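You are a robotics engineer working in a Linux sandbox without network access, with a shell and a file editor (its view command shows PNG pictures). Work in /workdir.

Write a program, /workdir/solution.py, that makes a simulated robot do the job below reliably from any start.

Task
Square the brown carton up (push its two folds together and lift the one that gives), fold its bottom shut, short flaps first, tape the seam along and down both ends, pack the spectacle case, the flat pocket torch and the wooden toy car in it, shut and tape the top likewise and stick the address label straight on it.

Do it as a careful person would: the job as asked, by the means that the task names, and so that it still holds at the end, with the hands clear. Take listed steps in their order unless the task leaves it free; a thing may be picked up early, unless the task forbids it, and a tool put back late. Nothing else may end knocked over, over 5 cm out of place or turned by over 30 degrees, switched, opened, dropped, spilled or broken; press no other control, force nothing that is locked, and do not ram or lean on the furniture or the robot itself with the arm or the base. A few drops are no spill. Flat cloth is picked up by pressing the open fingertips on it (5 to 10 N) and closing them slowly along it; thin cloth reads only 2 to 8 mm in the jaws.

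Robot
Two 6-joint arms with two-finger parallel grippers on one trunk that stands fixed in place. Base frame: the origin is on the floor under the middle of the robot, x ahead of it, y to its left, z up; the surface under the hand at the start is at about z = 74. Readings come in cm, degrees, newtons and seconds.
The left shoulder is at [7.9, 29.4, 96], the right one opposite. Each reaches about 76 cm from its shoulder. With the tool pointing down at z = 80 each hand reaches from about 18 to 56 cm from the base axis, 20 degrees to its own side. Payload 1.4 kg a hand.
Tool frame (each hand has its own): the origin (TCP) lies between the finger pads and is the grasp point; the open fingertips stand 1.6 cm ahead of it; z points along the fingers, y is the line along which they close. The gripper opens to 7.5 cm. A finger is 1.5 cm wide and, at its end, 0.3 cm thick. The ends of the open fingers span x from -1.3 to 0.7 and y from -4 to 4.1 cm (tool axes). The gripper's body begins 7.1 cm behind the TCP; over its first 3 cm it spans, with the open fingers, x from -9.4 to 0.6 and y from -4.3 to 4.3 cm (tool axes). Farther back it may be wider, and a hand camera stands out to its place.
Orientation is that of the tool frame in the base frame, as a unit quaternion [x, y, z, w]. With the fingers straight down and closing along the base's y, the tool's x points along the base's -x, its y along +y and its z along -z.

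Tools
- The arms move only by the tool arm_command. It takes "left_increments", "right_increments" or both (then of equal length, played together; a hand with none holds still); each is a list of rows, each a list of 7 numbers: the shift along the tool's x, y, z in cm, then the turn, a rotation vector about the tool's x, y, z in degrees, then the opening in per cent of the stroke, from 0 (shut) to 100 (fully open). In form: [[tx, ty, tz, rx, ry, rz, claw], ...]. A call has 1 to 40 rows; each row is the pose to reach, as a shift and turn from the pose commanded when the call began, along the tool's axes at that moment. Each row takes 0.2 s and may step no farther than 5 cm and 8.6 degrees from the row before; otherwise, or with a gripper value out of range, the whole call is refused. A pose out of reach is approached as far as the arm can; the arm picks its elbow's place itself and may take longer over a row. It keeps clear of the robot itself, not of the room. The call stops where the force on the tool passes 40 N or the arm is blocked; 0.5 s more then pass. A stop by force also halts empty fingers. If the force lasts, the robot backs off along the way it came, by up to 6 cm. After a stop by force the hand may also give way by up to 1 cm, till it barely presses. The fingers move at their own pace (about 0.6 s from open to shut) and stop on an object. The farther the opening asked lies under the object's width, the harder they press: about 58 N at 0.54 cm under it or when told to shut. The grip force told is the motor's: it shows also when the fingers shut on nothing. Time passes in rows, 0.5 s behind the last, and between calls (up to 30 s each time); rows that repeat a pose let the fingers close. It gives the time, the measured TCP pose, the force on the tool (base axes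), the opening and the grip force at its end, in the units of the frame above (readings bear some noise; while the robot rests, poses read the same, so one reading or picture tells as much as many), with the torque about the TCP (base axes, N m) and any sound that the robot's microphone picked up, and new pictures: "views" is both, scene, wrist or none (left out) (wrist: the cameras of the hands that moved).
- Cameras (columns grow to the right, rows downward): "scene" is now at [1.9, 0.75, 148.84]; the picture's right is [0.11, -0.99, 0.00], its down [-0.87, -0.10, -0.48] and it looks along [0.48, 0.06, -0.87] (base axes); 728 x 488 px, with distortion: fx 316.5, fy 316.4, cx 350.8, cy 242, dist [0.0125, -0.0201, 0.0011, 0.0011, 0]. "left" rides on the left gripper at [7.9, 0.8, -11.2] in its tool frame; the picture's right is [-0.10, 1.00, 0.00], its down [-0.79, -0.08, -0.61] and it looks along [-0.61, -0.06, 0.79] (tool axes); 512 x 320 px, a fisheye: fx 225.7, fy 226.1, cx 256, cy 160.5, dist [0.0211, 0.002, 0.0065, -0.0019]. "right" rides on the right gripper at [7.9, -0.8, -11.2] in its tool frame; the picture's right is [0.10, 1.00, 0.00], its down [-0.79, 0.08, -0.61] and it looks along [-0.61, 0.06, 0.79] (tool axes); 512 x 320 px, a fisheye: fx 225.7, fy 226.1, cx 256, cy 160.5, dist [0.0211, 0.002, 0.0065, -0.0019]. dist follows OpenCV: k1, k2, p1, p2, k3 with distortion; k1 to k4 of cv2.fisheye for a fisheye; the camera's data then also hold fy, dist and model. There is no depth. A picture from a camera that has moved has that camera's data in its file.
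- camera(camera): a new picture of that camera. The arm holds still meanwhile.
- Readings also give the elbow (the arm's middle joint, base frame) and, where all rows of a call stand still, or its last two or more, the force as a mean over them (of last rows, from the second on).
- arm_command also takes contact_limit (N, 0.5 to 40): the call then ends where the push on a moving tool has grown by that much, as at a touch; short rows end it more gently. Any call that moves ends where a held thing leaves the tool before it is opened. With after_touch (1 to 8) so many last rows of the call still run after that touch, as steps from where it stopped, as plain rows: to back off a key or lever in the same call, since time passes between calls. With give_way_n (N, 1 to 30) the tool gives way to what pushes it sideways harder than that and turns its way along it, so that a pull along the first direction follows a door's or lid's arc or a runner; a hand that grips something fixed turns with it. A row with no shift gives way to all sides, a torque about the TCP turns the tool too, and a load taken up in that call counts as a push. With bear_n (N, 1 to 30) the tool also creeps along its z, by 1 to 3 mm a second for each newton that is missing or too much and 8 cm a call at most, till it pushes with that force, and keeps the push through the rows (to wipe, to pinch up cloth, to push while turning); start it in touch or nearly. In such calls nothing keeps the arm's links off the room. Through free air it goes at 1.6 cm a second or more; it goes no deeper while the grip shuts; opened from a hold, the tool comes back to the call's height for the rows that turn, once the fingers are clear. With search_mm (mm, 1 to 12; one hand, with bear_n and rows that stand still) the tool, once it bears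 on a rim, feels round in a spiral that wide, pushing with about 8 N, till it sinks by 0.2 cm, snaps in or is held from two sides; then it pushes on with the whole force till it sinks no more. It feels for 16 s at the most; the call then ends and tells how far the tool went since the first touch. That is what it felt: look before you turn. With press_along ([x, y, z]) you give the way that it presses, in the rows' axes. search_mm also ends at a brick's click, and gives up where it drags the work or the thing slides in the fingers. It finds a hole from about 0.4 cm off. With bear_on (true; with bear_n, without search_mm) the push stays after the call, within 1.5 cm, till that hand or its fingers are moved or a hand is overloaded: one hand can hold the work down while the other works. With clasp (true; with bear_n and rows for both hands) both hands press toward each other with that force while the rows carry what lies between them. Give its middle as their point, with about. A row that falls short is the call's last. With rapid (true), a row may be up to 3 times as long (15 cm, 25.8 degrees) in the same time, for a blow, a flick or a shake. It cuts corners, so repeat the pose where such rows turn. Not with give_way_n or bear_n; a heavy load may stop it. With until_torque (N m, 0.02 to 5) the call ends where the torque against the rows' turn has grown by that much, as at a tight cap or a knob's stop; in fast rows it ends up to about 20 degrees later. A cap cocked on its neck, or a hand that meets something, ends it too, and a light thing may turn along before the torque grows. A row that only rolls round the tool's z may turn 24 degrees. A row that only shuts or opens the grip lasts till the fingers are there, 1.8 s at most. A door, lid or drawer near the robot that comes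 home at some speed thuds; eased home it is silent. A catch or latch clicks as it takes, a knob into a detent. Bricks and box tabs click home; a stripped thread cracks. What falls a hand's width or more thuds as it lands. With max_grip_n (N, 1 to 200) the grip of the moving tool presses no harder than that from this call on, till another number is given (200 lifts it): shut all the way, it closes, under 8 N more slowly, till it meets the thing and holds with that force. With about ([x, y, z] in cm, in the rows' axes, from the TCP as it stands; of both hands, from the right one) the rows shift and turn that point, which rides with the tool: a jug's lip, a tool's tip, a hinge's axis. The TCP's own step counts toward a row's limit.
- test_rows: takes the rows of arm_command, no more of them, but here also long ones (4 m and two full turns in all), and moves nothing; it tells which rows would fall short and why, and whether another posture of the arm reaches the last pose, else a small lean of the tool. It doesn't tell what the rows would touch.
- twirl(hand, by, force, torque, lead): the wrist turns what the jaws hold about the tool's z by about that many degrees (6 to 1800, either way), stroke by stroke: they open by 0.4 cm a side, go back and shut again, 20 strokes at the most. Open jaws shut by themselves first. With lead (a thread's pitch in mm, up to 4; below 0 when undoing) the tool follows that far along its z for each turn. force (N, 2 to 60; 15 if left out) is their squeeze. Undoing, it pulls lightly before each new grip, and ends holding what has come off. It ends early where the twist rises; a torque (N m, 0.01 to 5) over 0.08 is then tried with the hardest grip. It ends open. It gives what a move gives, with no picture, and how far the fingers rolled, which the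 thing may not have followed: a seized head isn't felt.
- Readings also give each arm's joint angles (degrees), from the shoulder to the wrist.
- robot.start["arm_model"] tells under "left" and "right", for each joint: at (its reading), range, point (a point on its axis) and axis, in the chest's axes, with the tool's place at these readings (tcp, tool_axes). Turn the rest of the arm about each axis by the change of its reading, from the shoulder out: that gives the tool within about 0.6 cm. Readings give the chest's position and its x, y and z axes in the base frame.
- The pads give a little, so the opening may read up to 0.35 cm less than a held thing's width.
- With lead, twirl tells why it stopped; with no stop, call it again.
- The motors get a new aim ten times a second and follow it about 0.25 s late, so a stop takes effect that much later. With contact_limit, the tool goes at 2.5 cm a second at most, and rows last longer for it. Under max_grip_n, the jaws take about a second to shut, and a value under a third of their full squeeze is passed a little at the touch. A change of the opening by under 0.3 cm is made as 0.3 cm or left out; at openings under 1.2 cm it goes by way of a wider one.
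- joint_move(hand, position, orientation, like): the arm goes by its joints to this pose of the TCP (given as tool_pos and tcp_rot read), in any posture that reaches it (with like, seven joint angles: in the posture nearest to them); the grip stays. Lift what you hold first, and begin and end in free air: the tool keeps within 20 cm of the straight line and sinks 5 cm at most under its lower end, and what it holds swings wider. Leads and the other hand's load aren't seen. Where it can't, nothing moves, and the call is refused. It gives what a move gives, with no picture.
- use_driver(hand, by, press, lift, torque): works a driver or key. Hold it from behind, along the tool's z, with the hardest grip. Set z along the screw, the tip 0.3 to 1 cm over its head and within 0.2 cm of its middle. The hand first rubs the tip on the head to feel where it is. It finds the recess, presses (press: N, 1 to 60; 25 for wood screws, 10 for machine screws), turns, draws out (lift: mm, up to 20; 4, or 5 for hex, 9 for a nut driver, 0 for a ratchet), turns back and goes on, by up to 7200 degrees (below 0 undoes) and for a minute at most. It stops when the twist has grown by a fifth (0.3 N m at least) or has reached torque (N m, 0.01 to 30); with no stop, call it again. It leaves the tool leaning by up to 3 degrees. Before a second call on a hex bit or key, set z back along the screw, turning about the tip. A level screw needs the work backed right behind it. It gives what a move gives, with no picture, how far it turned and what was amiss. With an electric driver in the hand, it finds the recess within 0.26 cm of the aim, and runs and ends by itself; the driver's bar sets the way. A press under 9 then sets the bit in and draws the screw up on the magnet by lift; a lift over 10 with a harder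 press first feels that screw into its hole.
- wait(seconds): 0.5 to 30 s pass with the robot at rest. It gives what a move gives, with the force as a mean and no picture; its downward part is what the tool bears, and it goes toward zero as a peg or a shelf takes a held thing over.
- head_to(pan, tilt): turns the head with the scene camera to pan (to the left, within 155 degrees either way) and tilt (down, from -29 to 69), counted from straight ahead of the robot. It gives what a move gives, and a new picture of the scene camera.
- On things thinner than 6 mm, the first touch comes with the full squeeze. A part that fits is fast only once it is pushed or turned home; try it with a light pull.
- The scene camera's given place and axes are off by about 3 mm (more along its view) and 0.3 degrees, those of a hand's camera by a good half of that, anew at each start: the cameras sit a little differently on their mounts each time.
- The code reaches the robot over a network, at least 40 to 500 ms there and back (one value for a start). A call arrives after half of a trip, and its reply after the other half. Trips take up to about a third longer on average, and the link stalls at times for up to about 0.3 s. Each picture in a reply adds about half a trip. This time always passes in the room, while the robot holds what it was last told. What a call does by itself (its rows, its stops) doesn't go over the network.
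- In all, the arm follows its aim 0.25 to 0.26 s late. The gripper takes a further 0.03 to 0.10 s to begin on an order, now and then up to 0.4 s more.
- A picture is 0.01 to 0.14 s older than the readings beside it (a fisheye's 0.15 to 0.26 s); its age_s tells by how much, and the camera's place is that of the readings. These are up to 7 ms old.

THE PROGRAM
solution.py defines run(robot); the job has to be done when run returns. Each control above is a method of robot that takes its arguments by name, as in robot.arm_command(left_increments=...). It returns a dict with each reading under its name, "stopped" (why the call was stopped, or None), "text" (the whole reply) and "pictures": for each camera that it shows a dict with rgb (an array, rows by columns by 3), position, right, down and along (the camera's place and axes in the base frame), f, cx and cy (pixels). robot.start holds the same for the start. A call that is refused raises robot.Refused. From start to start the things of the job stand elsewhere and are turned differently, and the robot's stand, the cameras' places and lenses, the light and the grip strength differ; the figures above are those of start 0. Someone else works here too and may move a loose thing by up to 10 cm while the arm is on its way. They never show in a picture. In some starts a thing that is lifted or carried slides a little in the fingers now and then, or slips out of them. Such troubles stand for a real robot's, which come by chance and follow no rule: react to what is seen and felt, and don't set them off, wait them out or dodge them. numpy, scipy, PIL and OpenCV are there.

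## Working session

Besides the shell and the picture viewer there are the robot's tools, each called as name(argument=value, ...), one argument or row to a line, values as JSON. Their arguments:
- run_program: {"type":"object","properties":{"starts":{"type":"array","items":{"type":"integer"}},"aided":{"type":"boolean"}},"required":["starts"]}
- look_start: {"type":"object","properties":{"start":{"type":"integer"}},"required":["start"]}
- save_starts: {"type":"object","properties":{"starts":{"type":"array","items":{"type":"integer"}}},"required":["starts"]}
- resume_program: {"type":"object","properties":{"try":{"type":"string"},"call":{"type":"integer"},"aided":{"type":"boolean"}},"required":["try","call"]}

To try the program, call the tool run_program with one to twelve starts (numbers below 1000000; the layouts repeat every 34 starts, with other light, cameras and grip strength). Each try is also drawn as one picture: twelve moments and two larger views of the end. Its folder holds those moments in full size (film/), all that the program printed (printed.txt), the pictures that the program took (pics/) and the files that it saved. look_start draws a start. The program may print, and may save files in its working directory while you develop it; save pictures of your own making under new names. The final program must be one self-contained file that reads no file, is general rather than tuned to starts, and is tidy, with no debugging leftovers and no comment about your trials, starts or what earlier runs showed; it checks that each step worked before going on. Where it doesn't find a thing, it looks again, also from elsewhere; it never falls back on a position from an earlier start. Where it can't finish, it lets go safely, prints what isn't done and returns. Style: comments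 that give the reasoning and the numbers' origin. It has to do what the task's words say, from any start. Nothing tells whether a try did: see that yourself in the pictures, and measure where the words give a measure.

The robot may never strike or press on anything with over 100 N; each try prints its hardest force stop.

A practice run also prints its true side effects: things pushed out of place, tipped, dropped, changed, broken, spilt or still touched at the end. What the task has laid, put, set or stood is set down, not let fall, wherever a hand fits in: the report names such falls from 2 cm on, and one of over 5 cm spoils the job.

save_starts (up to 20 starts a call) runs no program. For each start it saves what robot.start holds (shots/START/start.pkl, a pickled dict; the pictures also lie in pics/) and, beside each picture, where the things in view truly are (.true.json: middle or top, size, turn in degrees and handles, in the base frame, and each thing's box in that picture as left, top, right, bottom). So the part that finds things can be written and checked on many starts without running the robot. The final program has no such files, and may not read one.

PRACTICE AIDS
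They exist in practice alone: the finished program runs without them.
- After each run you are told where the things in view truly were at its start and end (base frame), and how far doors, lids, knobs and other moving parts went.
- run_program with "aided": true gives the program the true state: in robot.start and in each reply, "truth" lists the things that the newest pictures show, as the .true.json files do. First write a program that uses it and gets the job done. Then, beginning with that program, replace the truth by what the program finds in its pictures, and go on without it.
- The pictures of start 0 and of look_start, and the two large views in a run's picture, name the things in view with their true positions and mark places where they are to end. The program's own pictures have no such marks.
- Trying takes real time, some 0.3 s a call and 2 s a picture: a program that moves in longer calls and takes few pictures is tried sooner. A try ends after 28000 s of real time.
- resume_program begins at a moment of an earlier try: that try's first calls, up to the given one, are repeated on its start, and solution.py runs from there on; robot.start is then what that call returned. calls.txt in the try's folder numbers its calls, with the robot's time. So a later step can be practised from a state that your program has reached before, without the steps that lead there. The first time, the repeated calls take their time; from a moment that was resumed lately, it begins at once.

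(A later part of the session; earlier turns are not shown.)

```bash
cd /workdir && cat src/steps3.py
```

```text
# ---------------------------------------------------------------- forming the carton
# Angle of the short walls and the squeeze (N) at it. From flat, the squeeze has to be high for the finger's
# friction to lift the fold; it falls as the walls get a lever. Past 100 degrees a wall would meet the left hand.
SQUEEZE = [(2, 24), (4, 24), (7, 20), (12, 14), (20, 10), (35, 7), (50, 5), (70, 4), (90, 4), (102, 4)]
SPRUNG = 45  # about where the walls spring back to
OUTWARD = {"left": -1, "right": 1}


def on_its_side(flat, shear):
    """The flat carton with its short walls raised, on the long wall that was under."""
    right = flat[:3, 0]
    T = pose(flat[:3, 3] + (cos(shear) - 1) * WIDTH / 2 * right, frame(cross(right, Z), x=right))
    return Carton(T, shear).resting()


def at_fold(hand, flat, slope, angle=2, force=0.0, outside=0.0, height=0.7):
    """The closed finger ends against a fold, pressing toward the other one. The right fold rises with the angle.

    The hand's slope is its tilt away from the carton, its lean toward the robot and its roll.
    """
    tilt, lean, roll = slope
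    out = OUTWARD[hand] * flat[:3, 0]
    p = flat[:3, 3] + ((LENGTH + WIDTH) / 2 + outside) * out + height * Z
    push = -force * cos(angle / 2) * out
    if hand == "right":
        p = p + WIDTH * (out * (cos(angle) - cos(2)) + Z * (sin(angle) - sin(2)))
        push = force * unit(flat[:3, 3] - (LENGTH + WIDTH) / 2 * out + height * Z - p)
    else:
        tilt += 0.25 * max(0, angle - 70)
    R = rot(flat[:3, 0], lean) @ frame(-Z * cos(tilt) - out * sin(tilt), x=-flat[:3, 1]) @ rot(Z, roll)
    return loaded(hand, tip_at(p, R), (push, p))


def folds_plan(job, flats, stages, skip=()):
    """Slopes with which both hands can follow the flat carton through these places and then these stages."""
    def way(hand, *slope):
        if all(solve(hand, at_fold(hand, flat, slope, *stage))[1] > 2 for flat in flats for stage in stages):
            return (come_down(at_fold(hand, flats[0], slope, outside=2.8))
                    + [at_fold(hand, flat, slope) for flat in flats]
                    + [at_fold(hand, flats[-1], slope, angle) for angle, _ in stages])

    return job.choose_both(way, [(30, 20, 40), range(0, 51, 10), (0, -30, 30, 180, 150, -150)], opening=0, enough=2.0,
                           cost=lambda tilt, lean, roll: 0.05 * abs(tilt - 30) + 0.015 * lean + 0.02 * abs(wrap(roll, 180)),
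                           skip=["carton", *skip])


def feel_table(job, plan):
    """Brings the finger ends down beside the folds and gives the height that they read on the table."""
    flat = job.places["carton"]
    for hand in HANDS:
        job.opening[hand] = 0
        job.travel(hand, shifted(plan.way[hand][0], Z))
    if not job.find("carton", job.look()) or differ(job.places["carton"], flat, 1.2, 4):
        raise Missed("the carton has moved")
    job.put("carton", flat)
    job.glide(**{h: [job.ahead(h, shifted(plan.way[h][1], 1.1 * Z))] for h in HANDS}, step=1)
    return {h: tip[2] - TABLE for h, tip in job.feel(HANDS, -Z).items()}


class Squeeze:
    """Both hands on the folds of the flat carton.

    The left fold is 0.7 cm thick and lies on the table, the right one stands 0.5 cm off it. The fingers' slanted backs
    have to get under them, so the hands' height is put right again and again as the squeeze bends the wrists.
    """

    def __init__(self, job, plan, heights):
        self.job, self.slopes, self.flat = job, plan.choice, job.places["carton"]
        felt = feel_table(job, plan)
        self.height = {h: felt[h] + above for h, above in zip(HANDS, heights)}
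        self.outside, self.lift = dict.fromkeys(HANDS, 1.8), dict.fromkeys(HANDS, 0.0)
        self.hold(0, times=3)
        self.outside = dict.fromkeys(HANDS, 0.0)
        self.hold(7)
        self.outside = {h: OUTWARD[h] * apply(inv(self.flat), job.tip(h))[0] - (LENGTH + WIDTH) / 2 for h in HANDS}

    def follow(self, stages, **options):
        self.job.glide(**{h: [at_fold(h, self.flat, self.slopes[h], *stage, self.outside[h], self.height[h] + self.lift[h])
                              for stage in stages] for h in HANDS}, **options)

    def hold(self, force, times=1):
        for _ in range(times):
            self.follow([(2, force)], step=0.7)
            for h in HANDS:
                self.lift[h] += np.clip(TABLE + self.height[h] - self.job.tip(h)[2], -0.4, 0.4)


def leave_folds(job, flat):
    job.glide(**{h: [shifted(job.aim[h], out * OUTWARD[h] * flat[:3, 0] + up * (Z - 0.3 * X)) for out, up in ((3, 1.5), (3, 7))]
                 for h in HANDS})


def slide_way(flat, goal, count=5):
    return [blend(flat, goal, t) for t in np.linspace(0, 1, count)]


def slide_carton(job, goal):
    """Slides the flat carton between the finger ends. They stay off the table, which would trip them up."""
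    flat = job.places["carton"]
    squeeze = Squeeze(job, feasible(folds_plan(job, slide_way(flat, goal), [(2, 6)]), "slide the carton", -2.5), (0.45, 0.65))
    for squeeze.flat in slide_way(flat, goal, 1 + steps(flat, goal, 2.5, 5)):
        squeeze.hold(5)
    squeeze.hold(0)
    leave_folds(job, goal)


def open_carton(job, more):
    """Squeezes the two folds together and lifts the right one on its arc. Gives the carton as it is then seen."""
    flat = job.places["carton"]
    squeeze = Squeeze(job, feasible(folds_plan(job, [flat], SQUEEZE[::3]), "reach the carton's folds", -2.5), (0.25, 0.5))
    for force in (13, 19, 24):
        squeeze.hold(force)
    squeeze.follow([(angle, force + more * (force > 15)) for angle, force in SQUEEZE], step=1)
    job.call("wait", seconds=8)
    squeeze.follow([(90, 3), (70, 2), (55, 1), (SPRUNG, 0)], step=1.5)
    leave_folds(job, flat)
    shift = (squeeze.outside["right"] - squeeze.outside["left"]) / 2
    return job.see_carton(on_its_side(flat @ pose(shift * X), SPRUNG), shear=SPRUNG - 2)


def choose_opening_place(job):
    """The nearest place for the flat carton from which it can be opened and stood up, were the loose things away.

    Reserves the room that all this takes.
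    """
    flat, loose, best = job.places["carton"], ["tape gun", *GOODS], (-99, None, None)
    places = [lying(*p) for p in itertools.product((38, 40, 42, 44, 47, 50), range(-30, -9, 4), range(-120, -69, 10))]
    places.sort(key=lambda T: gap(T, lying(47, -20, -80)) @ vec(1, 0.2) + 0.3 * gap(T, flat)[0])
    for place in [flat] + places:
        flats = slide_way(flat, place)
        spheres = np.vstack([filled(KINDS["carton"].blocks(T)) for T in flats])
        if place is not flat and room(spheres[-len(spheres) // 5:], job.others("carton", *loose)) < 1.5:
            continue
        cartons = carton_way(job, on_its_side(place, SPRUNG), loose)
        plans = [Plan(0, None, {"left": []})._replace(score=stand_plan(job, cartons, loose).score)]
        for args in [([place], SQUEEZE[::3])] + [(flats, [(2, 6)])] * (place is not flat):
            if min(plan.score for plan in plans) > best[0]:
                plans.append(folds_plan(job, *args, loose))
        score = min(plan.score for plan in plans)
        if score > best[0]:
            hands = [b for plan in plans for hand, way in plan.way.items() for b in job.shapes(hand, way, 0)]
            best = (score, place, np.vstack([spheres, *hands, *[filled(c.blocks()) for c in cartons]]))
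        if score > 0.3:
            break
    if best[1] is None:
        raise Failed("found no place to open the carton")
    job.reserve(best[2])
    return best[1]


def square_up(job):
    tries = 0
    for _ in range(12):
        place = choose_opening_place(job)
        if make_room(job):
            continue
        try:
            if gap(place, job.places["carton"])[0] > 0.01:
                slide_carton(job, place)
            else:
                carton = open_carton(job, min(6, 3 * tries))
                if carton and carton.shear > 18:
                    job.reserve()
                    return
                tries += 1
        except Stopped:
            leave_folds(job, place)
        except Missed:
            pass
        job.put("carton", place)
        job.search("carton")
    raise Failed("the carton did not open")


def see_again(job, shear=0):
    if not job.see_carton(job.carton, shear):
        raise Failed("lost sight of the carton")
    return job.carton


def still_there(job, shear=0):
    before = job.carton
    return not differ(see_again(job, shear).T, before.T, 1.5, 5)


def again_if_missed(step):
    """Repeats a step if the carton turns out to be elsewhere before the hand has done anything to it."""
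    def repeated(job, *args):
        for _ in range(4):
            try:
                return step(job, *args)
            except Missed:
                pass
        return step(job, *args)
    return repeated


def arrive(job, hand, opening, T, shear=0):
    job.opening[hand] = opening
    job.travel(hand, T)
    if not still_there(job, shear):
        raise Missed("the carton does not stay in place")


def grasp_flap(job, hand, opening, way, shear=0):
    arrive(job, hand, opening, way[0], shear)
    job.move(hand, *[job.ahead(hand, T) for T in way[1:]], step=1.5)
    job.jaws(hand, 0)
    if job.width(hand) < CARD / 3:
        job.jaws(hand, opening)
        job.move(hand, *way[-2::-1])
        see_again(job, shear)
        raise Missed("cannot get hold of a flap")


def pinch(along, slant, flip, reach=5.8):
    """The hand on a flap, in the flap's frame. With a slant of 90 it comes along the crease."""
    return pose([along, 0, reach], frame(vec(sin(slant), 0, -cos(slant)), y=flip * Y))


def at_bench(job, carton, shear):
    """The carton on the bench. However it is sheared, its far wall is in the same place."""
    carton = carton.but(T=job.bench, shear=shear)
    return carton.moved((job.bench[:3, 1] - carton.across) * WIDTH / 2).resting()


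def carton_way(job, start, skip=()):
    """Poses of the carton from lying to standing on the bench, on the way that keeps farthest from other things."""
    goal = at_bench(job, start, start.shear)
    yaw = wrap(bearing(goal.seam) - bearing(start.seam))
    upright = pose(start.middle, goal.moved(yaw=-yaw).T[:3, :3])

    def way(lift, late_shift, late_turn):
        found = []
        for t in np.linspace(0, 1, 9):
            carton = start.but(T=blend(start.T, upright, min(1, 1.15 * t)))
            carton = carton.moved((goal.middle - start.middle) * t ** late_shift, yaw * t ** late_turn)
            found.append(carton.resting(lift * min(1, 8 * t, 8 * (1 - t))))
        return found

    best = (-99, None)
    for choice in itertools.product((1.5, 5), (0.6, 1, 2), (0.6, 1, 2)):
        cartons = way(*choice)
        free = room(np.vstack([filled(c.blocks()) for c in cartons[1:-1]]), job.others("carton", *skip) + TRUNK)
        best = max(best, (free, cartons), key=lambda entry: entry[0])
        if free > 1.5:
            break
    return best[1]


def stand_plan(job, cartons, skip=()):
    """The flap bends outward as far as the hand must point down to take it, and keeps a third of that bend."""
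    start = cartons[0]

    def way(bend, *choice):
        held = [c.hinge(1, -bend * max(0.35, 1 - i / 3)) @ pinch(*choice) for i, c in enumerate(cartons)]
        level = pose((start.hinge(1, 0) @ pinch(*choice))[:3, 3], held[0][:3, :3])
        return [shifted(level, 6 * start.axis), level] + held

    work = [start.blocks()] * 2 + [c.blocks(held=1) for c in cartons]
    return job.choose("left", way, [range(5, 36, 10), (0, 3, 5, 7), range(-75, 16, 15), (1, -1)], work=work,
                      opening=[OPEN] * 2 + [2] * len(cartons), skip=["carton", *skip], enough=2.0,
                      cost=lambda bend, along, slant, flip: 0.02 * bend + 0.08 * max(0, bend - 25) + 0.05 * along)


@again_if_missed
def stand_up(job):
    """Takes the lying carton by its upper long flap and stands it on the bench. The left hand keeps hold."""
    cartons = carton_way(job, job.carton)
    plan = feasible(stand_plan(job, cartons), "stand the carton up", -3)
    grasp_flap(job, "left", OPEN, plan.way[:3], 6 * (job.carton.lower is not None))
    job.move("left", *plan.way[3:], step=1.5, turn=4, hold=1)
    job.put_carton(cartons[-1].folded(1, -0.35 * plan.choice[0]))


def off_flap(job, hand, k):
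    """Opens a pinch and leaves over the flap's edge."""
    job.jaws(hand, 3.5)
    job.move(hand, shifted(job.aim[hand], 5.5 * job.carton.hinge(k)[:3, 2]))


SPREAD = -38  # a long flap that is bent out so far springs back to about -17 degrees


@again_if_missed
def take_near_flap(job, cartons=(), mates=None):
    """The right hand takes the near long flap from above, with a grip that it can keep through these poses of the
    carton. It keeps to the right half, since the left hand will work at the other end."""
    cartons = [job.carton] * 2 + [job.carton.folded(3, SPREAD), *cartons]

    def way(*choice):
        held = [c.hinge(3) @ pinch(*choice) for c in cartons]
        return [shifted(held[0], 5 * Z)] + held[1:]

    plan = feasible(job.choose("right", way, [(4, 6, 8), range(-75, 46, 15), (1, -1)], skip=["carton"], enough=2.0,
                               opening=[OPEN] * 2 + [2] * (len(cartons) - 2), work=[c.blocks() for c in cartons],
                               mates=mates and mates[:1] * 3 + mates,
                               cost=lambda along, slant, flip: 0.1 * (8 - along) + 0.01 * abs(slant + 15)), "take the near flap")
    grasp_flap(job, "right", OPEN, plan.way[:2])
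    return pinch(*plan.choice)


def steer(job, hand):
    """Slides the held carton back to the bench: each pinch turns it by the few degrees that the hand is off."""
    seen = see_again(job)
    goal = at_bench(job, seen, seen.shear)
    job.move(hand, goal.T @ inv(seen.T) @ job.aim[hand], step=1, turn=3)
    job.put_carton(goal)


def set_square(job):
    """Shears the tube to square by its two long flaps: as far past it as it goes first, since the creases keep only two
    thirds of a bend."""
    job.carton = job.carton.but(shear=job.carton.shear + 10)
    carton, flaps = see_again(job, 20), {"left": 1, "right": 3}

    def stages(*shears):
        return [at_bench(job, carton, shear).moved(0.6 * Z - 5 * max(0, -cos(shear)) * job.bench[:3, 0]) for shear in shears]

    def follow(cartons, **options):
        job.glide(**{h: [c.hinge(k) @ grips[h] for c in cartons] for h, k in flaps.items()}, step=1, **options)

    grips, check = {"left": inv(carton.hinge(1)) @ job.aim["left"]}, [carton] + stages(carton.shear, 90, 133)
    grips["right"] = take_near_flap(job, check, job.shapes("left", [c.hinge(1) @ grips["left"] for c in check]))
    follow(stages(*np.linspace(carton.shear, 133, 9)))
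    job.call("wait", seconds=10)
    square = at_bench(job, carton, 90).folded(1, 0)
    follow(stages(*range(120, 89, -10)) + [square], hold=2)
    job.put_carton(square)
    for hand, k in flaps.items():
        off_flap(job, hand, k)
    job.park("left")
    see_again(job, 10)
```

```bash
cd /workdir && cat src/geo.py
```

```text
import itertools
import math
from collections import namedtuple
from functools import lru_cache, partial

import numpy as np
import cv2
from scipy.optimize import minimize
from scipy.spatial.transform import Rotation as Rot

X, Y, Z = np.eye(3)
HANDS = ("left", "right")


def vec(*v):
    return np.array(v, float)


def cos(deg):
    return math.cos(math.radians(deg))


def sin(deg):
    return math.sin(math.radians(deg))


def acos(c):
    return math.degrees(math.acos(max(-1.0, min(1.0, c))))


def unit(v):
    v = np.asarray(v, float)
    return v / math.sqrt(v @ v)


def cross(a, b):
    return vec(a[1] * b[2] - a[2] * b[1], a[2] * b[0] - a[0] * b[2], a[0] * b[1] - a[1] * b[0])


def rot(axis, deg):
    """Rotation matrix about an axis."""
    (x, y, z), c, s = unit(axis).tolist(), cos(deg), sin(deg)
    t = 1 - c
    return np.array([[c + x * x * t, x * y * t - z * s, x * z * t + y * s],
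                     [x * y * t + z * s, c + y * y * t, y * z * t - x * s],
                     [x * z * t - y * s, y * z * t + x * s, c + z * z * t]])


def rotvec(R):
    return Rot.from_matrix(R).as_rotvec(degrees=True)


def from_rotvec(v):
    return Rot.from_rotvec(np.array(v, float), degrees=True).as_matrix()


def frame(z, y=None, x=None):
    """Axes (as columns) from the z axis and a hint for y or x."""
    z = unit(z)
    if y is not None:
        y = unit(y - z * np.dot(y, z))
        return np.column_stack([cross(y, z), y, z])
    x = unit(x - z * np.dot(x, z))
    return np.column_stack([x, cross(z, x), z])


def heading(deg):
    return vec(cos(deg), sin(deg), 0)


def bearing(v):
    return math.degrees(math.atan2(v[1], v[0]))


def wrap(deg, period=360):
    return (deg + period / 2) % period - period / 2


def pose(p, R=np.eye(3)):
    T = np.eye(4)
    T[:3, :3], T[:3, 3] = R, p
    return T


def inv(T):
    return pose(-T[:3, :3].T @ T[:3, 3], T[:3, :3].T)


def apply(T, pts):
    return np.asarray(pts, float) @ T[:3, :3].T + T[:3, 3]


def shifted(T, d):
    return pose(T[:3, 3] + d, T[:3, :3])


def turned(T, axis, deg, about):
    """The pose T after a turn about an axis through a point."""
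    R = rot(axis, deg)
    return pose(about + R @ (T[:3, 3] - about), R @ T[:3, :3])


def gap(A, B):
    """Distance (cm) and angle (degrees) between two poses."""
    return np.linalg.norm(A[:3, 3] - B[:3, 3]), acos((np.sum(A[:3, :3] * B[:3, :3]) - 1) / 2)


def blend(A, B, t):
    turn = from_rotvec(rotvec(A[:3, :3].T @ B[:3, :3]) * t)
    return pose(A[:3, 3] * (1 - t) + B[:3, 3] * t, A[:3, :3] @ turn)


DOWN = frame(-Z, y=Y)

# ---------------------------------------------------------------- kinematics
# Link lengths from arm_model. The angles here are the same for both arms: yaw, shoulder,
# elbow, wrist pitch, wrist yaw, roll; all zero is upper arm upright and tool straight ahead.
BASE = {"left": vec(6, 30, 96), "right": vec(6, -30, 96)}
UPPER, FORE, WRIST, TOOL = vec(0, 0, 26.4), vec(24.5, 0, 6), vec(7.4, 0, 0), vec(16.63, 0, -4.4)
TOOL_AXES = frame(X, y=Y)
Q_LO, Q_HI = vec(-148, -88, -88, -88, -88, -118), vec(148, 118, 85, 88, 88, 118)


def angles_of(hand, reading):
    a, side = reading, (1 if hand == "right" else -1)
    return vec(side * a[0], a[1], a[3] - 90, a[4], -side * (a[5] - 90), side * a[6])


def chain(hand, q):
    """Tool pose and the places of shoulder, elbow, wrist pitch and wrist yaw joints."""
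    R = rot(Z, q[0])
    pts = [BASE[hand] + R @ vec(2, 0, 0)]
    for a, link in zip(q[1:4], (UPPER, FORE, WRIST)):
        R = R @ rot(Y, a)
        pts.append(pts[-1] + R @ link)
    R = R @ rot(Z, q[4]) @ rot(X, q[5])
    return pose(pts[-1] + R @ TOOL, R @ TOOL_AXES), np.array(pts)


def solve(hand, T):
    """Joint angles (elbow up) for a tool pose, and the room in degrees to the nearest limit."""
    R = T[:3, :3] @ TOOL_AXES.T
    w = T[:3, 3] - R @ TOOL - BASE[hand]
    yaw = bearing(w)
    M = rot(Z, -yaw) @ R
    pitch, swing, roll = bearing((M[0, 0], -M[2, 0])), 90 - acos(M[1, 0]), bearing((M[1, 1], -M[1, 2]))
    r = math.hypot(w[0], w[1]) - 2 - WRIST[0] * cos(pitch)
    h = w[2] + WRIST[0] * sin(pitch)
    a, b, d = UPPER[2], math.hypot(*FORE), math.hypot(r, h)
    shoulder = bearing((h, r)) - acos((d * d + a * a - b * b) / (2 * a * d))
    elbow = acos((d * d - a * a - b * b) / (2 * a * b)) - bearing((FORE[2], FORE[0]))
    q = vec(yaw, shoulder, elbow, wrap(pitch - shoulder - elbow), swing, roll)
    # A nearly straight elbow counts as a limit too: 1 cm of reach is worth 5 degrees.
    return q, min((q - Q_LO).min(), (Q_HI - q).min(), 5 * (a + b - 0.3 - d))


# ---------------------------------------------------------------- cameras
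class View:
    """One picture with its camera model."""

    def __init__(self, pic):
        self.rgb = np.ascontiguousarray(pic["rgb"])
        self.T = pose(pic["position"], np.column_stack([pic["right"], pic["down"], pic["along"]]))
        u, _, vt = np.linalg.svd(self.T[:3, :3])
        self.T[:3, :3] = u @ vt
        self.K = np.array([[pic["f"], 0, pic["cx"]], [0, pic.get("fy", pic["f"]), pic["cy"]], [0, 0, 1.0]])
        self.dist = np.array(pic.get("dist", np.zeros(5)), float)
        self.fisheye = pic.get("model") == "fisheye"

    def project(self, pts):
        c = apply(inv(self.T), pts)
        x, y, z = c[..., 0], c[..., 1], c[..., 2]
        k = self.dist
        if self.fisheye:
            r = np.hypot(x, y) + 1e-9
            t = np.arctan2(r, z)
            s = t * (1 + k[0] * t**2 + k[1] * t**4 + k[2] * t**6 + k[3] * t**8) / r
            u, v = x * s, y * s
        else:
            z = np.maximum(z, 1e-3)
            x, y = np.clip(x / z, -1.6, 1.6), np.clip(y / z, -1.6, 1.6)
            r2 = x * x + y * y
            s = 1 + k[0] * r2 + k[1] * r2**2 + k[4] * r2**3
            u = x * s + 2 * k[2] * x * y + k[3] * (r2 + 2 * x * x)
            v = y * s + k[2] * (r2 + 2 * y * y) + 2 * k[3] * x * y
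        return np.stack([u * self.K[0, 0] + self.K[0, 2], v * self.K[1, 1] + self.K[1, 2]], -1)

    def rays(self, px):
        px = np.asarray(px, float).reshape(-1, 1, 2)
        if self.fisheye:
            n = (px[:, 0] - self.K[:2, 2]) / np.diag(self.K)[:2]
            s = np.linalg.norm(n, axis=1) + 1e-9
            t, k = s.copy(), self.dist
            for _ in range(6):
                t = s / (1 + k[0] * t**2 + k[1] * t**4 + k[2] * t**6 + k[3] * t**8)
            d = np.column_stack([n * (np.sin(t) / s)[:, None], np.cos(t)])
        else:
            n = cv2.undistortPoints(px, self.K, self.dist)[:, 0]
            d = np.column_stack([n, np.ones(len(n))])
            d /= np.linalg.norm(d, axis=1)[:, None]
        return d @ self.T[:3, :3].T

    def on_plane(self, px, point, normal=Z):
        d, o = self.rays(px), self.T[:3, 3]
        return o + d * (np.dot(point - o, normal) / (d @ normal))[:, None]

    def warp(self, origin, du, dv, size, image=None):
        """Square-on picture of a plane: pixel (i, j) shows origin + i * du + j * dv."""
        i, j = np.meshgrid(np.arange(size[0]), np.arange(size[1]))
        px = self.project(origin + i[..., None] * du + j[..., None] * dv).astype(np.float32)
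        return cv2.remap(self.rgb if image is None else image, px[..., 0], px[..., 1], cv2.INTER_LINEAR)


def jacobian(hand, q):
    """Rows: TCP shift (cm) and turn (rad) for a radian of each joint."""
    T, pts = chain(hand, q)
    R = rot(Z, q[0])
    side = R @ Y
    axes = [Z, side, side, side, R @ rot(Y, q[1] + q[2] + q[3]) @ Z, T[:3, 2]]
    points = [BASE[hand], *pts, pts[3]]
    return np.array([[*cross(a, T[:3, 3] - p), *a] for a, p in zip(axes, points)]).T


# Stiffness of the joints (N m / rad), fitted to the lag and the force read while pressing.
STIFFNESS = vec(300, 280, 200, 15, 14, 10.3)


def loaded(hand, T, *pushes):
    """The command under which the soft arm stands at T while it exerts each (force, point)."""
    q = solve(hand, T)[0]
    J = jacobian(hand, q)
    torque = sum(J[:3].T @ force + J[3:].T @ cross(at - T[:3, 3], force) for force, at in pushes) / 100
    return chain(hand, q + np.degrees(torque / STIFFNESS))[0]
```

```bash
cd /workdir && cat src/model.py src/arms.py
```

```text
# ---------------------------------------------------------------- shapes
TABLE = 74.0
TIP = vec(-0.3, 0, 1.6)  # middle of the finger ends in the tool frame


class Block:
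    """A box in the room: the pose of its middle and its half sizes."""

    def __init__(self, T, size):
        self.T, self.half = T, np.asarray(size, float) / 2

    def distance(self, pts):
        d = np.abs((pts - self.T[:3, 3]) @ self.T[:3, :3]) - self.half
        return np.linalg.norm(np.maximum(d, 0), axis=-1) + np.minimum(d.max(-1), 0)

    def balls(self, radius=1.5):
        """Balls that roughly fill the block."""
        radius = min(radius, *self.half)
        rows = [np.linspace(radius - h, h - radius, int(np.ceil(h / 2))) if h > 2 else [0] for h in self.half]
        middles = apply(self.T, list(itertools.product(*rows)))
        return np.column_stack([middles, np.full(len(middles), radius)])


def filled(blocks):
    return np.vstack([block.balls() for block in blocks])


# The plate that carries the arms and the mast of the head, measured in the scene picture.
TRUNK = [Block(pose([3.5, 0, 87]), (22, 86, 5)), Block(pose([-3, 0, 120]), (8, 8, 62))]

# Balls (x, y, z, radius) that cover a finger, with y counted from its pad, and the rest of a hand.
FINGER = np.array([[0.3, 0.15, 1.35, 0.25], [-1, 0.15, 1.35, 0.25], [0.1, 0.5, -1.5, 0.5], [-3.1, 0.5, -1.5, 0.5],
                   [-0.3, 1.0, -4.8, 1.0], [-4.4, 1.0, -4.8, 1.0], [-8.4, 1.0, -5.2, 1.0]])
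FINGER_ENDS = [0, 1, 2, 7, 8, 9]
PALM = np.array([[x, y, -8.3, 1.4] for x in (-0.6, -4.4, -8.2) for y in (-3.1, 0, 3.1)]
                + [[-4.4, 0, -12.5, 3.6], [-4.4, 0, -16.6, 4.0], [3, 0, -11.8, 1.0], [8.2, 0, -11.8, 2.4]])


def balls(hand, q, opening=0.0):
    """Balls that cover the hand and the arm, in the base frame."""
    T, joints = chain(hand, q)
    finger = FINGER + vec(0, opening / 2, 0, 0)
    local = np.vstack([finger, finger * vec(1, -1, 1, 1), PALM])
    shoulder, elbow, wrist = joints[:3]
    motor = joints[3] + 7 * rot(Z, q[0]) @ rot(Y, sum(q[1:4])) @ Z
    arm = [[*motor, 3.3], [*wrist, 4.5], [*elbow, 5.5]] + [[*(elbow + (wrist - elbow) * t), 4.5] for t in (0.25, 0.5, 0.75)]
    arm += [[*(shoulder + (elbow - shoulder) * t), 4.0] for t in (0.5, 0.75)]
    return np.vstack([np.column_stack([apply(T, local[:, :3]), local[:, 3]]), arm])


def room(b, blocks):
    """Least distance between balls and blocks."""
    return min([(k.distance(b[:, :3]) - b[:, 3]).min() for k in blocks], default=99.0)


def apart(a, b):
    """Least distance between two sets of balls."""
    return (np.linalg.norm(a[:, None, :3] - b[None, :, :3], axis=-1) - a[:, None, 3] - b[None, :, 3]).min()


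def own_room(hand, b):
    """Distance of the hand and wrist from the trunk and from the arm's own shoulder and upper arm.

    The robot wants 2 cm more between the trunk and the forearm, which is square.
    """
    own = np.vstack([b[-2:], [[*BASE[hand], 6.0]]])
    return min(room(b[:-6], TRUNK), room(b[-5:-2], TRUNK) - 2, apart(b[:-6], own))


# The carton's inner sizes, the length of its flaps and the card's thickness. The creases of the
# short flaps lie one card lower than those of the long ones, which are to lie on top.
LENGTH, WIDTH, HEIGHT, FLAP, CARD = 22.0, 16.0, 10.1, 8.0, 0.35


class Carton:
    """The carton: x runs along the seam and z toward the end that is worked on.

    Its sides are counted round z from +x on, so that 0 and 2 are the short ones. The flaps' angles
    are 0 when open and 90 when shut; None stands for an end that is taped or of no interest.
    """

    def __init__(self, T, shear=90, upper=(0, 0, 0, 0), lower=(0, 0, 0, 0)):
        self.T, self.shear, self.upper, self.lower = T, shear, upper, lower
        self.middle, self.seam, self.axis = T[:3, 3], T[:3, 0], T[:3, 2]
        self.across = rot(self.axis, shear) @ self.seam

    def but(self, **changes):
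        return Carton(**{**dict(T=self.T, shear=self.shear, upper=self.upper, lower=self.lower), **changes})

    def side(self, k):
        """Middle of a wall's inner face, the way along it, the way out of it, and its length."""
        sign = 1 if k < 2 else -1
        if k % 2:
            p, along, length = self.across * WIDTH / 2, -self.seam, LENGTH
        else:
            p, along, length = self.seam * LENGTH / 2, self.across, WIDTH
        return self.middle + sign * p, sign * along, sign * cross(along, self.axis), length

    def flap(self, k, angle, end=1):
        """Middle of a flap's crease, the way from there to its edge, and the way out of its outer face."""
        p, _, out, _ = self.side(k)
        up = end * self.axis
        crease = p + up * (HEIGHT / 2 - (0 if k % 2 else 0.4))
        return crease, up * cos(angle) - out * sin(angle), out * cos(angle) + up * sin(angle)

    def hinge(self, k, angle=None):
        """The frame of an upper flap: x runs along its crease, z from there toward its edge."""
        crease, edge, face = self.flap(k, self.upper[k] if angle is None else angle)
        return pose(crease + CARD / 2 * face, frame(edge, x=self.side(k)[1]))

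    def folded(self, k, angle):
        return self.but(upper=(*self.upper[:k], angle, *self.upper[k + 1:]))

    def on_flap(self, k, angle, reach, along=0.0, above=0.0):
        """A point on or above the outer face of an upper flap."""
        crease, edge, face = self.flap(k, angle)
        return crease + reach * edge + along * self.side(k)[1] + (CARD + above) * face

    def blocks(self, held=None):
        """The walls and the open flaps, without an upper flap that is held."""
        found = []
        for k in range(4):
            p, along, out, length = self.side(k)
            found.append(Block(pose(p + out * CARD / 2, frame(out, x=along)), (length, HEIGHT, CARD)))
            for end, angles in ((1, self.upper), (-1, self.lower)):
                if angles is not None and (end, k) != (1, held):
                    crease, edge, face = self.flap(k, angles[k], end)
                    middle = crease + edge * FLAP / 2 + face * CARD / 2
                    found.append(Block(pose(middle, frame(face, x=along)), (length, FLAP, CARD)))
        return found

    def panels(self):
        """The corners of each wall, open flap and shut end."""
        found = []
        for k in range(4):
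            p, along, out, length = self.side(k)
            ends = np.outer((-1, 1), along * length / 2)
            found.append(np.vstack([p + out * CARD + ends + e * self.axis * HEIGHT / 2 for e in (1, -1)]))
            for end, angles in ((1, self.upper), (-1, self.lower)):
                if angles is not None:
                    crease, edge, face = self.flap(k, angles[k], end)
                    found.append(np.vstack([crease + face * CARD + ends * 0.97 + r * edge for r in (0, FLAP)]))
        walls = np.vstack(found[::len(found) // 4])
        for end, angles in ((1, self.upper), (-1, self.lower)):
            if angles is None:
                found.append(walls[end * (walls - self.middle) @ self.axis > 0] + end * CARD * self.axis)
        return found

    def moved(self, shift=0 * Z, yaw=0.0):
        return self.but(T=shifted(turned(self.T, Z, yaw, self.middle), shift))

    def resting(self, above=0.0):
        """The same carton with its lowest point on the table, or so far above it."""
        return self.moved((TABLE + above - np.vstack(self.panels())[:, 2].min()) * Z)

    def hull(self):
        """Solid blocks round the body and round the flaps of each end, for moves through free air."""
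        found = [Block(self.T, (LENGTH + 2 * CARD + WIDTH * abs(cos(self.shear)), WIDTH + 2 * CARD, HEIGHT))]
        for end, angles in ((1, self.upper), (-1, self.lower)):
            if angles is not None:
                height = FLAP * max(0.05, max(cos(a) for a in angles))
                wider = 2 * FLAP * max(0, sin(-min(angles)))
                size = (2 * found[0].half[0] + wider, 2 * found[0].half[1] + wider, height)
                found.append(Block(self.T @ pose([0, 0, end * (HEIGHT + height) / 2]), size))
        return found


# ---------------------------------------------------------------- moving
class Failed(Exception):
    """A step did not work and the job cannot go on."""


class Stopped(Failed):
    """A move ended early: the hand met something, or lost what it held."""


class Missed(Failed):
    """A thing was not where the hand went for it."""


def differ(A, B, shift, turn):
    """Whether two poses are more than so many centimetres or degrees apart."""
    return max(np.divide(gap(A, B), (shift, turn))) > 1


def other(hand):
    return HANDS[hand == "left"]


def tip_at(p, R):
    """The tool pose that has the finger ends at p."""
    return pose(p - R @ TIP, R)


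def pointing(p, pitch, azimuth, roll=0):
    """Finger ends at p, pointing down by pitch. With no roll the jaws are level and the camera is below."""
    z = heading(azimuth) * cos(pitch) - Z * sin(pitch)
    return tip_at(p, frame(z, y=heading(azimuth + 90)) @ rot(Z, roll))


def drawn_back(T, by):
    return T @ pose([0, 0, -by])


def steps(A, B, step, turn):
    d, a = gap(A, B)
    return max(1, int(np.ceil(max(d / step, a / turn) - 1e-6)))


ARMS_APART = 1.5  # the robot itself refuses to bring its arms closer than about this
Plan = namedtuple("Plan", "score choice way")


def feasible(plan, what, least=-1.0):
    """The balls round the hand are generous, so a plan may cut into them a little."""
    if plan.score < least:
        raise Failed("found no way to " + what)
    return plan


class Arms:
    """Turns poses in the base frame into rows, and keeps track of what was commanded."""

    def __init__(self, robot):
        self.robot, self.heard = robot, []
        self.note(robot.start)
        self.aim = {h: self.at(h) for h in HANDS}
        self.opening = {h: self.width(h) for h in HANDS}
        self.load = {h: np.zeros((0, 4)) for h in HANDS}  # balls round a held thing, in the tool frame
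        self.blocks = {}
        self.random = np.random.default_rng(0)

    def note(self, reply):
        if "left_tool_pos" in reply:
            self.now = reply
        self.heard += reply.get("text", "").partition("heard:")[2].split("\n")[0].replace(",", " ").split()
        return reply

    def call(self, name, **args):
        return self.note(getattr(self.robot, name)(**args))

    def at(self, hand):
        return pose(self.now[hand + "_tool_pos"], Rot.from_quat(self.now[hand + "_tcp_rot"]).as_matrix())

    def tip(self, hand):
        return apply(self.at(hand), TIP)

    def width(self, hand):
        return self.now[hand + "_grip_width"]

    def force(self, hand):
        return vec(*self.now[hand + "_ft_force"])

    def play(self, paths, **options):
        """One row for each pose."""
        count = max(map(len, paths.values()))
        paths = {h: p + p[-1:] * (count - len(p)) for h, p in paths.items()}
        for i in range(0, count, 40):
            for h, path in paths.items():
                moves = [inv(self.aim[h]) @ T for T in path[i:i + 40]]
                claw = float(np.clip(self.opening[h] / 0.075, 0, 100))
                options[h + "_increments"] = [[*M[:3, 3].tolist(), *rotvec(M[:3, :3]).tolist(), claw] for M in moves]
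            reply = self.call("arm_command", **options)
            for h, path in paths.items():
                short = reply["stopped"] or h + " hand out of reach" in reply["text"]
                self.aim[h] = self.at(h) if short else path[i:i + 40][-1]
            if reply["stopped"]:
                raise Stopped("a move was stopped: %s" % reply["stopped"])

    def glide(self, left=(), right=(), step=2.5, turn=7, hold=0, **options):
        """Straight moves through the given poses, both hands in step."""
        ways = {h: list(w) for h, w in zip(HANDS, (left, right)) if len(w)}
        paths, last = {h: [] for h in ways}, dict(self.aim)
        for i in range(max(map(len, ways.values()))):
            goals = {h: w[min(i, len(w) - 1)] for h, w in ways.items()}
            n = max(steps(last[h], T, step, turn) for h, T in goals.items())
            for h, T in goals.items():
                paths[h] += [blend(last[h], T, (k + 1) / n) for k in range(n)]
            last = goals
        self.play({h: p + p[-1:] * hold for h, p in paths.items()}, **options)

    def move(self, hand, *way, **options):
        self.glide(**{hand: way}, **options)

    def jaws(self, hand, opening, **options):
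        self.opening[hand] = opening
        self.play({hand: [self.aim[hand]] * 3}, **options)

    def ahead(self, hand, T):
        """The command that brings the hand to T if it lags as it does now."""
        return T @ inv(self.at(hand)) @ self.aim[hand]

    def settle(self, goals, within=0.25, axes=(1, 1, 1), turn=False):
        """Makes up for the soft joints' lag till the readings are at the goals. Gives the lag by hand."""
        if turn:
            self.glide(**{h: [self.ahead(h, T)] for h, T in goals.items()})
        for _ in range(2):
            errors = {h: (T[:3, 3] - self.at(h)[:3, 3]) * axes for h, T in goals.items()}
            if max(np.linalg.norm(e) for e in errors.values()) < within:
                break
            self.glide(**{h: [shifted(self.aim[h], np.clip(e, -1.5, 1.5))] for h, e in errors.items()})
        return {h: self.aim[h][:3, 3] - T[:3, 3] for h, T in goals.items()}

    def feel(self, hands, way, force=5.0, step=0.3, farthest=3.0):
        """Edges the hands on till each meets something. Gives where their finger ends then read.

        The hands must have come that way already, so that the joints' friction is in the first reading. Steps are
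        short since an upright hand is as stiff as 30 N a centimetre.
        """
        before = {h: self.force(h) @ way for h in hands}
        going = list(hands)
        for _ in range(int(farthest / step)):
            self.glide(**{h: [shifted(self.aim[h], step * way)] for h in going})
            going = [h for h in going if before[h] - self.force(h) @ way < force]
            if not going:
                break
        return {h: self.tip(h) for h in hands}

    def body(self, hand):
        """Balls round an arm where it is now."""
        return self.shape(hand, solve(hand, self.at(hand))[0])

    def shape(self, hand, q, opening=None):
        """Balls round an arm and what it holds."""
        b = balls(hand, q, self.opening[hand] if opening is None else opening)
        load = self.load[hand]
        if len(load):
            b = np.vstack([np.column_stack([apply(chain(hand, q)[0], load[:, :3]), load[:, 3]]), b])
        return b

    def shapes(self, hand, way, opening=None):
        return [self.shape(hand, solve(hand, T)[0], w) for T, w in zip(way, np.broadcast_to(opening, len(way)))]

    def clearance(self, hand, q, mate=None, skip=()):
        b = self.shape(hand, q)
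        blocks = [k for name, ks in self.blocks.items() if name not in skip for k in ks]
        free = min(room(b, blocks), (b[:, 2] - b[:, 3]).min() - TABLE, own_room(hand, b))
        return free if mate is None else min(free, apart(b, mate) - ARMS_APART)

    def route(self, hand, goal, keep=3.0):
        """Joint angles along a free way to a pose: straight if possible, else by two random trees."""
        mate = self.body(other(hand))
        ends = [np.clip(solve(hand, T)[0], Q_LO + 0.5, Q_HI - 0.5) for T in (self.aim[hand], goal)]
        tight = [self.clearance(hand, q, mate) for q in ends]
        places = [chain(hand, q)[0][:3, 3] for q in ends]

        def free(q):
            # Less room has to do close to an end that has less itself.
            p = chain(hand, q)[0][:3, 3]
            need = min([keep] + [c - 0.9 / keep + 0.15 * np.linalg.norm(p - e) for c, e in zip(tight, places)])
            return self.clearance(hand, q, mate) > need

        def joined(a, b):
            n = int(np.abs((b - a) * vec(1, 1, 0.8, 0.5, 0.5, 0.4)).max() / 2) + 1
            return all(free(a + (b - a) * k / n) for k in sorted(range(1, n + 1), key=lambda k: -(k & -k)))

        if joined(*ends):
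            return ends
        trees = [[(q, None)] for q in ends]
        for tree, T in zip(trees, (self.aim[hand], goal)):
            # From a tight spot, the way out is mostly upward or backward.
            for q, margin in (solve(hand, shifted(drawn_back(T, back), up * Z)) for back in (0, 6) for up in (5, 14)):
                if margin > 0 and joined(tree[0][0], q):
                    tree.append((q, tree[0]))
        lo = np.maximum(np.minimum(*ends) - 50, vec(-100, -60, -70, -80, -75, -112))
        hi = np.minimum(np.maximum(*ends) + 50, vec(100, 80, 80, 84, 75, 112))
        for k in range(1200):
            mine, theirs = trees[k % 2], trees[1 - k % 2]
            target = theirs[k // 2][0] if k < 2 * len(theirs) and k < 10 else self.random.uniform(lo, hi)
            near = min(mine, key=lambda node: np.linalg.norm(node[0] - target))
            q = near[0] + (target - near[0]) * min(1, 35 / np.linalg.norm(target - near[0]))
            if not joined(near[0], q):
                continue
            mine.append((q, near))
            meet = min(theirs, key=lambda node: np.linalg.norm(node[0] - q))
            if joined(q, meet[0]):
                halves = [[], []]
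                for half, node in zip(halves, (mine[-1], meet) if k % 2 == 0 else (meet, mine[-1])):
                    while node:
                        half.append(node[0])
                        node = node[1]
                way = halves[0][::-1] + halves[1]
                for _ in range(40):
                    i, j = sorted(self.random.choice(len(way) - 1, 2))
                    a, b = (way[n] + (way[n + 1] - way[n]) * self.random.uniform() for n in (i, j))
                    if i < j and joined(a, b):
                        way[i + 1:j + 1] = [a, b]
                return way
        if keep > 1:
            return self.route(hand, goal, keep / 2)
        raise Failed("found no free way for the %s arm" % hand)

    def travel(self, hand, goal, step=4.0, turn=8.0):
        """A move through free air, round whatever is known to stand there."""
        for _ in range(3):
            self.play({hand: self.rows_to(hand, goal, step, turn)})
            # No load drags a hand this far: the robot has cut a move short, and its aim is no longer the one noted here.
            if not differ(self.at(hand), goal, 4.5, 13):
                return
            self.aim[hand] = self.at(hand)
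        raise Failed("the %s arm does not get through" % hand)

    def rows_to(self, hand, goal, step, turn):
        way = self.route(hand, goal)
        fine = [chain(hand, a + (b - a) * t)[0] for a, b in zip(way, way[1:])
                for t in np.linspace(0, 1, int(np.abs(b - a).max() * 1.5) + 2)[1:]][:-1] + [goal]
        path, last = [], self.aim[hand]
        for T, after in zip(fine, fine[1:] + [None]):
            if after is None or steps(last, after, step, turn) > 1:
                n = steps(last, T, step, turn)
                path += [blend(last, T, (k + 1) / n) for k in range(n)]
                last = T
        return path

    def rate(self, hand, way, opening=None, skip=(), work=None, mates=None, floor=-99.0):
        """The least room along a way, in cm; 5 degrees to a joint's limit count as 1 cm.

        For each pose, opening may give the jaws' width, work the blocks that the finger ends work on,
        and mates the other arm's balls.
        """
        blocks = [k for name, ks in self.blocks.items() if name not in skip for k in ks]
        worst, solved, held = 99.0, [], len(self.load[hand])
        for T in way:
            q, margin = solve(hand, T)
            worst = min(worst, margin / 5)
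            if worst <= floor:
                return worst
            solved.append(q)
        for i, (q, width) in enumerate(zip(solved, np.broadcast_to(opening, len(way)))):
            b = self.shape(hand, q, width)
            # The finger ends are meant to touch; what lies behind them may come close, if it must.
            rest = np.delete(b[held:], FINGER_ENDS, 0)
            near = min(room(rest, work[i] if work else ()), (rest[:, 2] - rest[:, 3]).min() - TABLE)
            worst = min(worst, room(b, blocks), own_room(hand, b), 2.5 * near)
            if mates:
                worst = min(worst, apart(b, mates[i]) - ARMS_APART)
            if worst <= floor:
                break
        return worst

    def choose(self, hand, make, choices, cost=None, enough=3.0, **rating):
        """Of the ways that make() gives for the choices (if any), the one with the most room, less its cost."""
        best = Plan(-99.0, None, None)
        priced = [(cost(*choice) if cost else 0, choice) for choice in itertools.product(*choices)]
        for price, choice in sorted(priced, key=lambda entry: entry[0]):
            way = make(*choice) if enough - price > best.score else None
            if way:
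                score = min(enough, self.rate(hand, way, floor=best.score + price, **rating)) - price
                if score > best.score:
                    best = Plan(score, choice, way)
        return best

    def choose_both(self, make, choices, **options):
        """Ways that the two hands can go at the same time; choices and ways are given by hand."""
        alone = {h: self.choose(h, partial(make, h), choices, **options) for h in HANDS}
        best = Plan(-99.0, None, None)
        if min(plan.score for plan in alone.values()) <= best.score:
            return best
        for first in HANDS:
            score, choice, way = alone[first]
            second = other(first)
            mates = self.shapes(first, way, options.get("opening"))
            mate = self.choose(second, partial(make, second), choices, mates=mates, **options)
            if min(score, mate.score) > best.score:
                best = Plan(min(score, mate.score), {first: choice, second: mate.choice}, {first: way, second: mate.way})
            if best.score >= min(plan.score for plan in alone.values()):
                break
        return best
```

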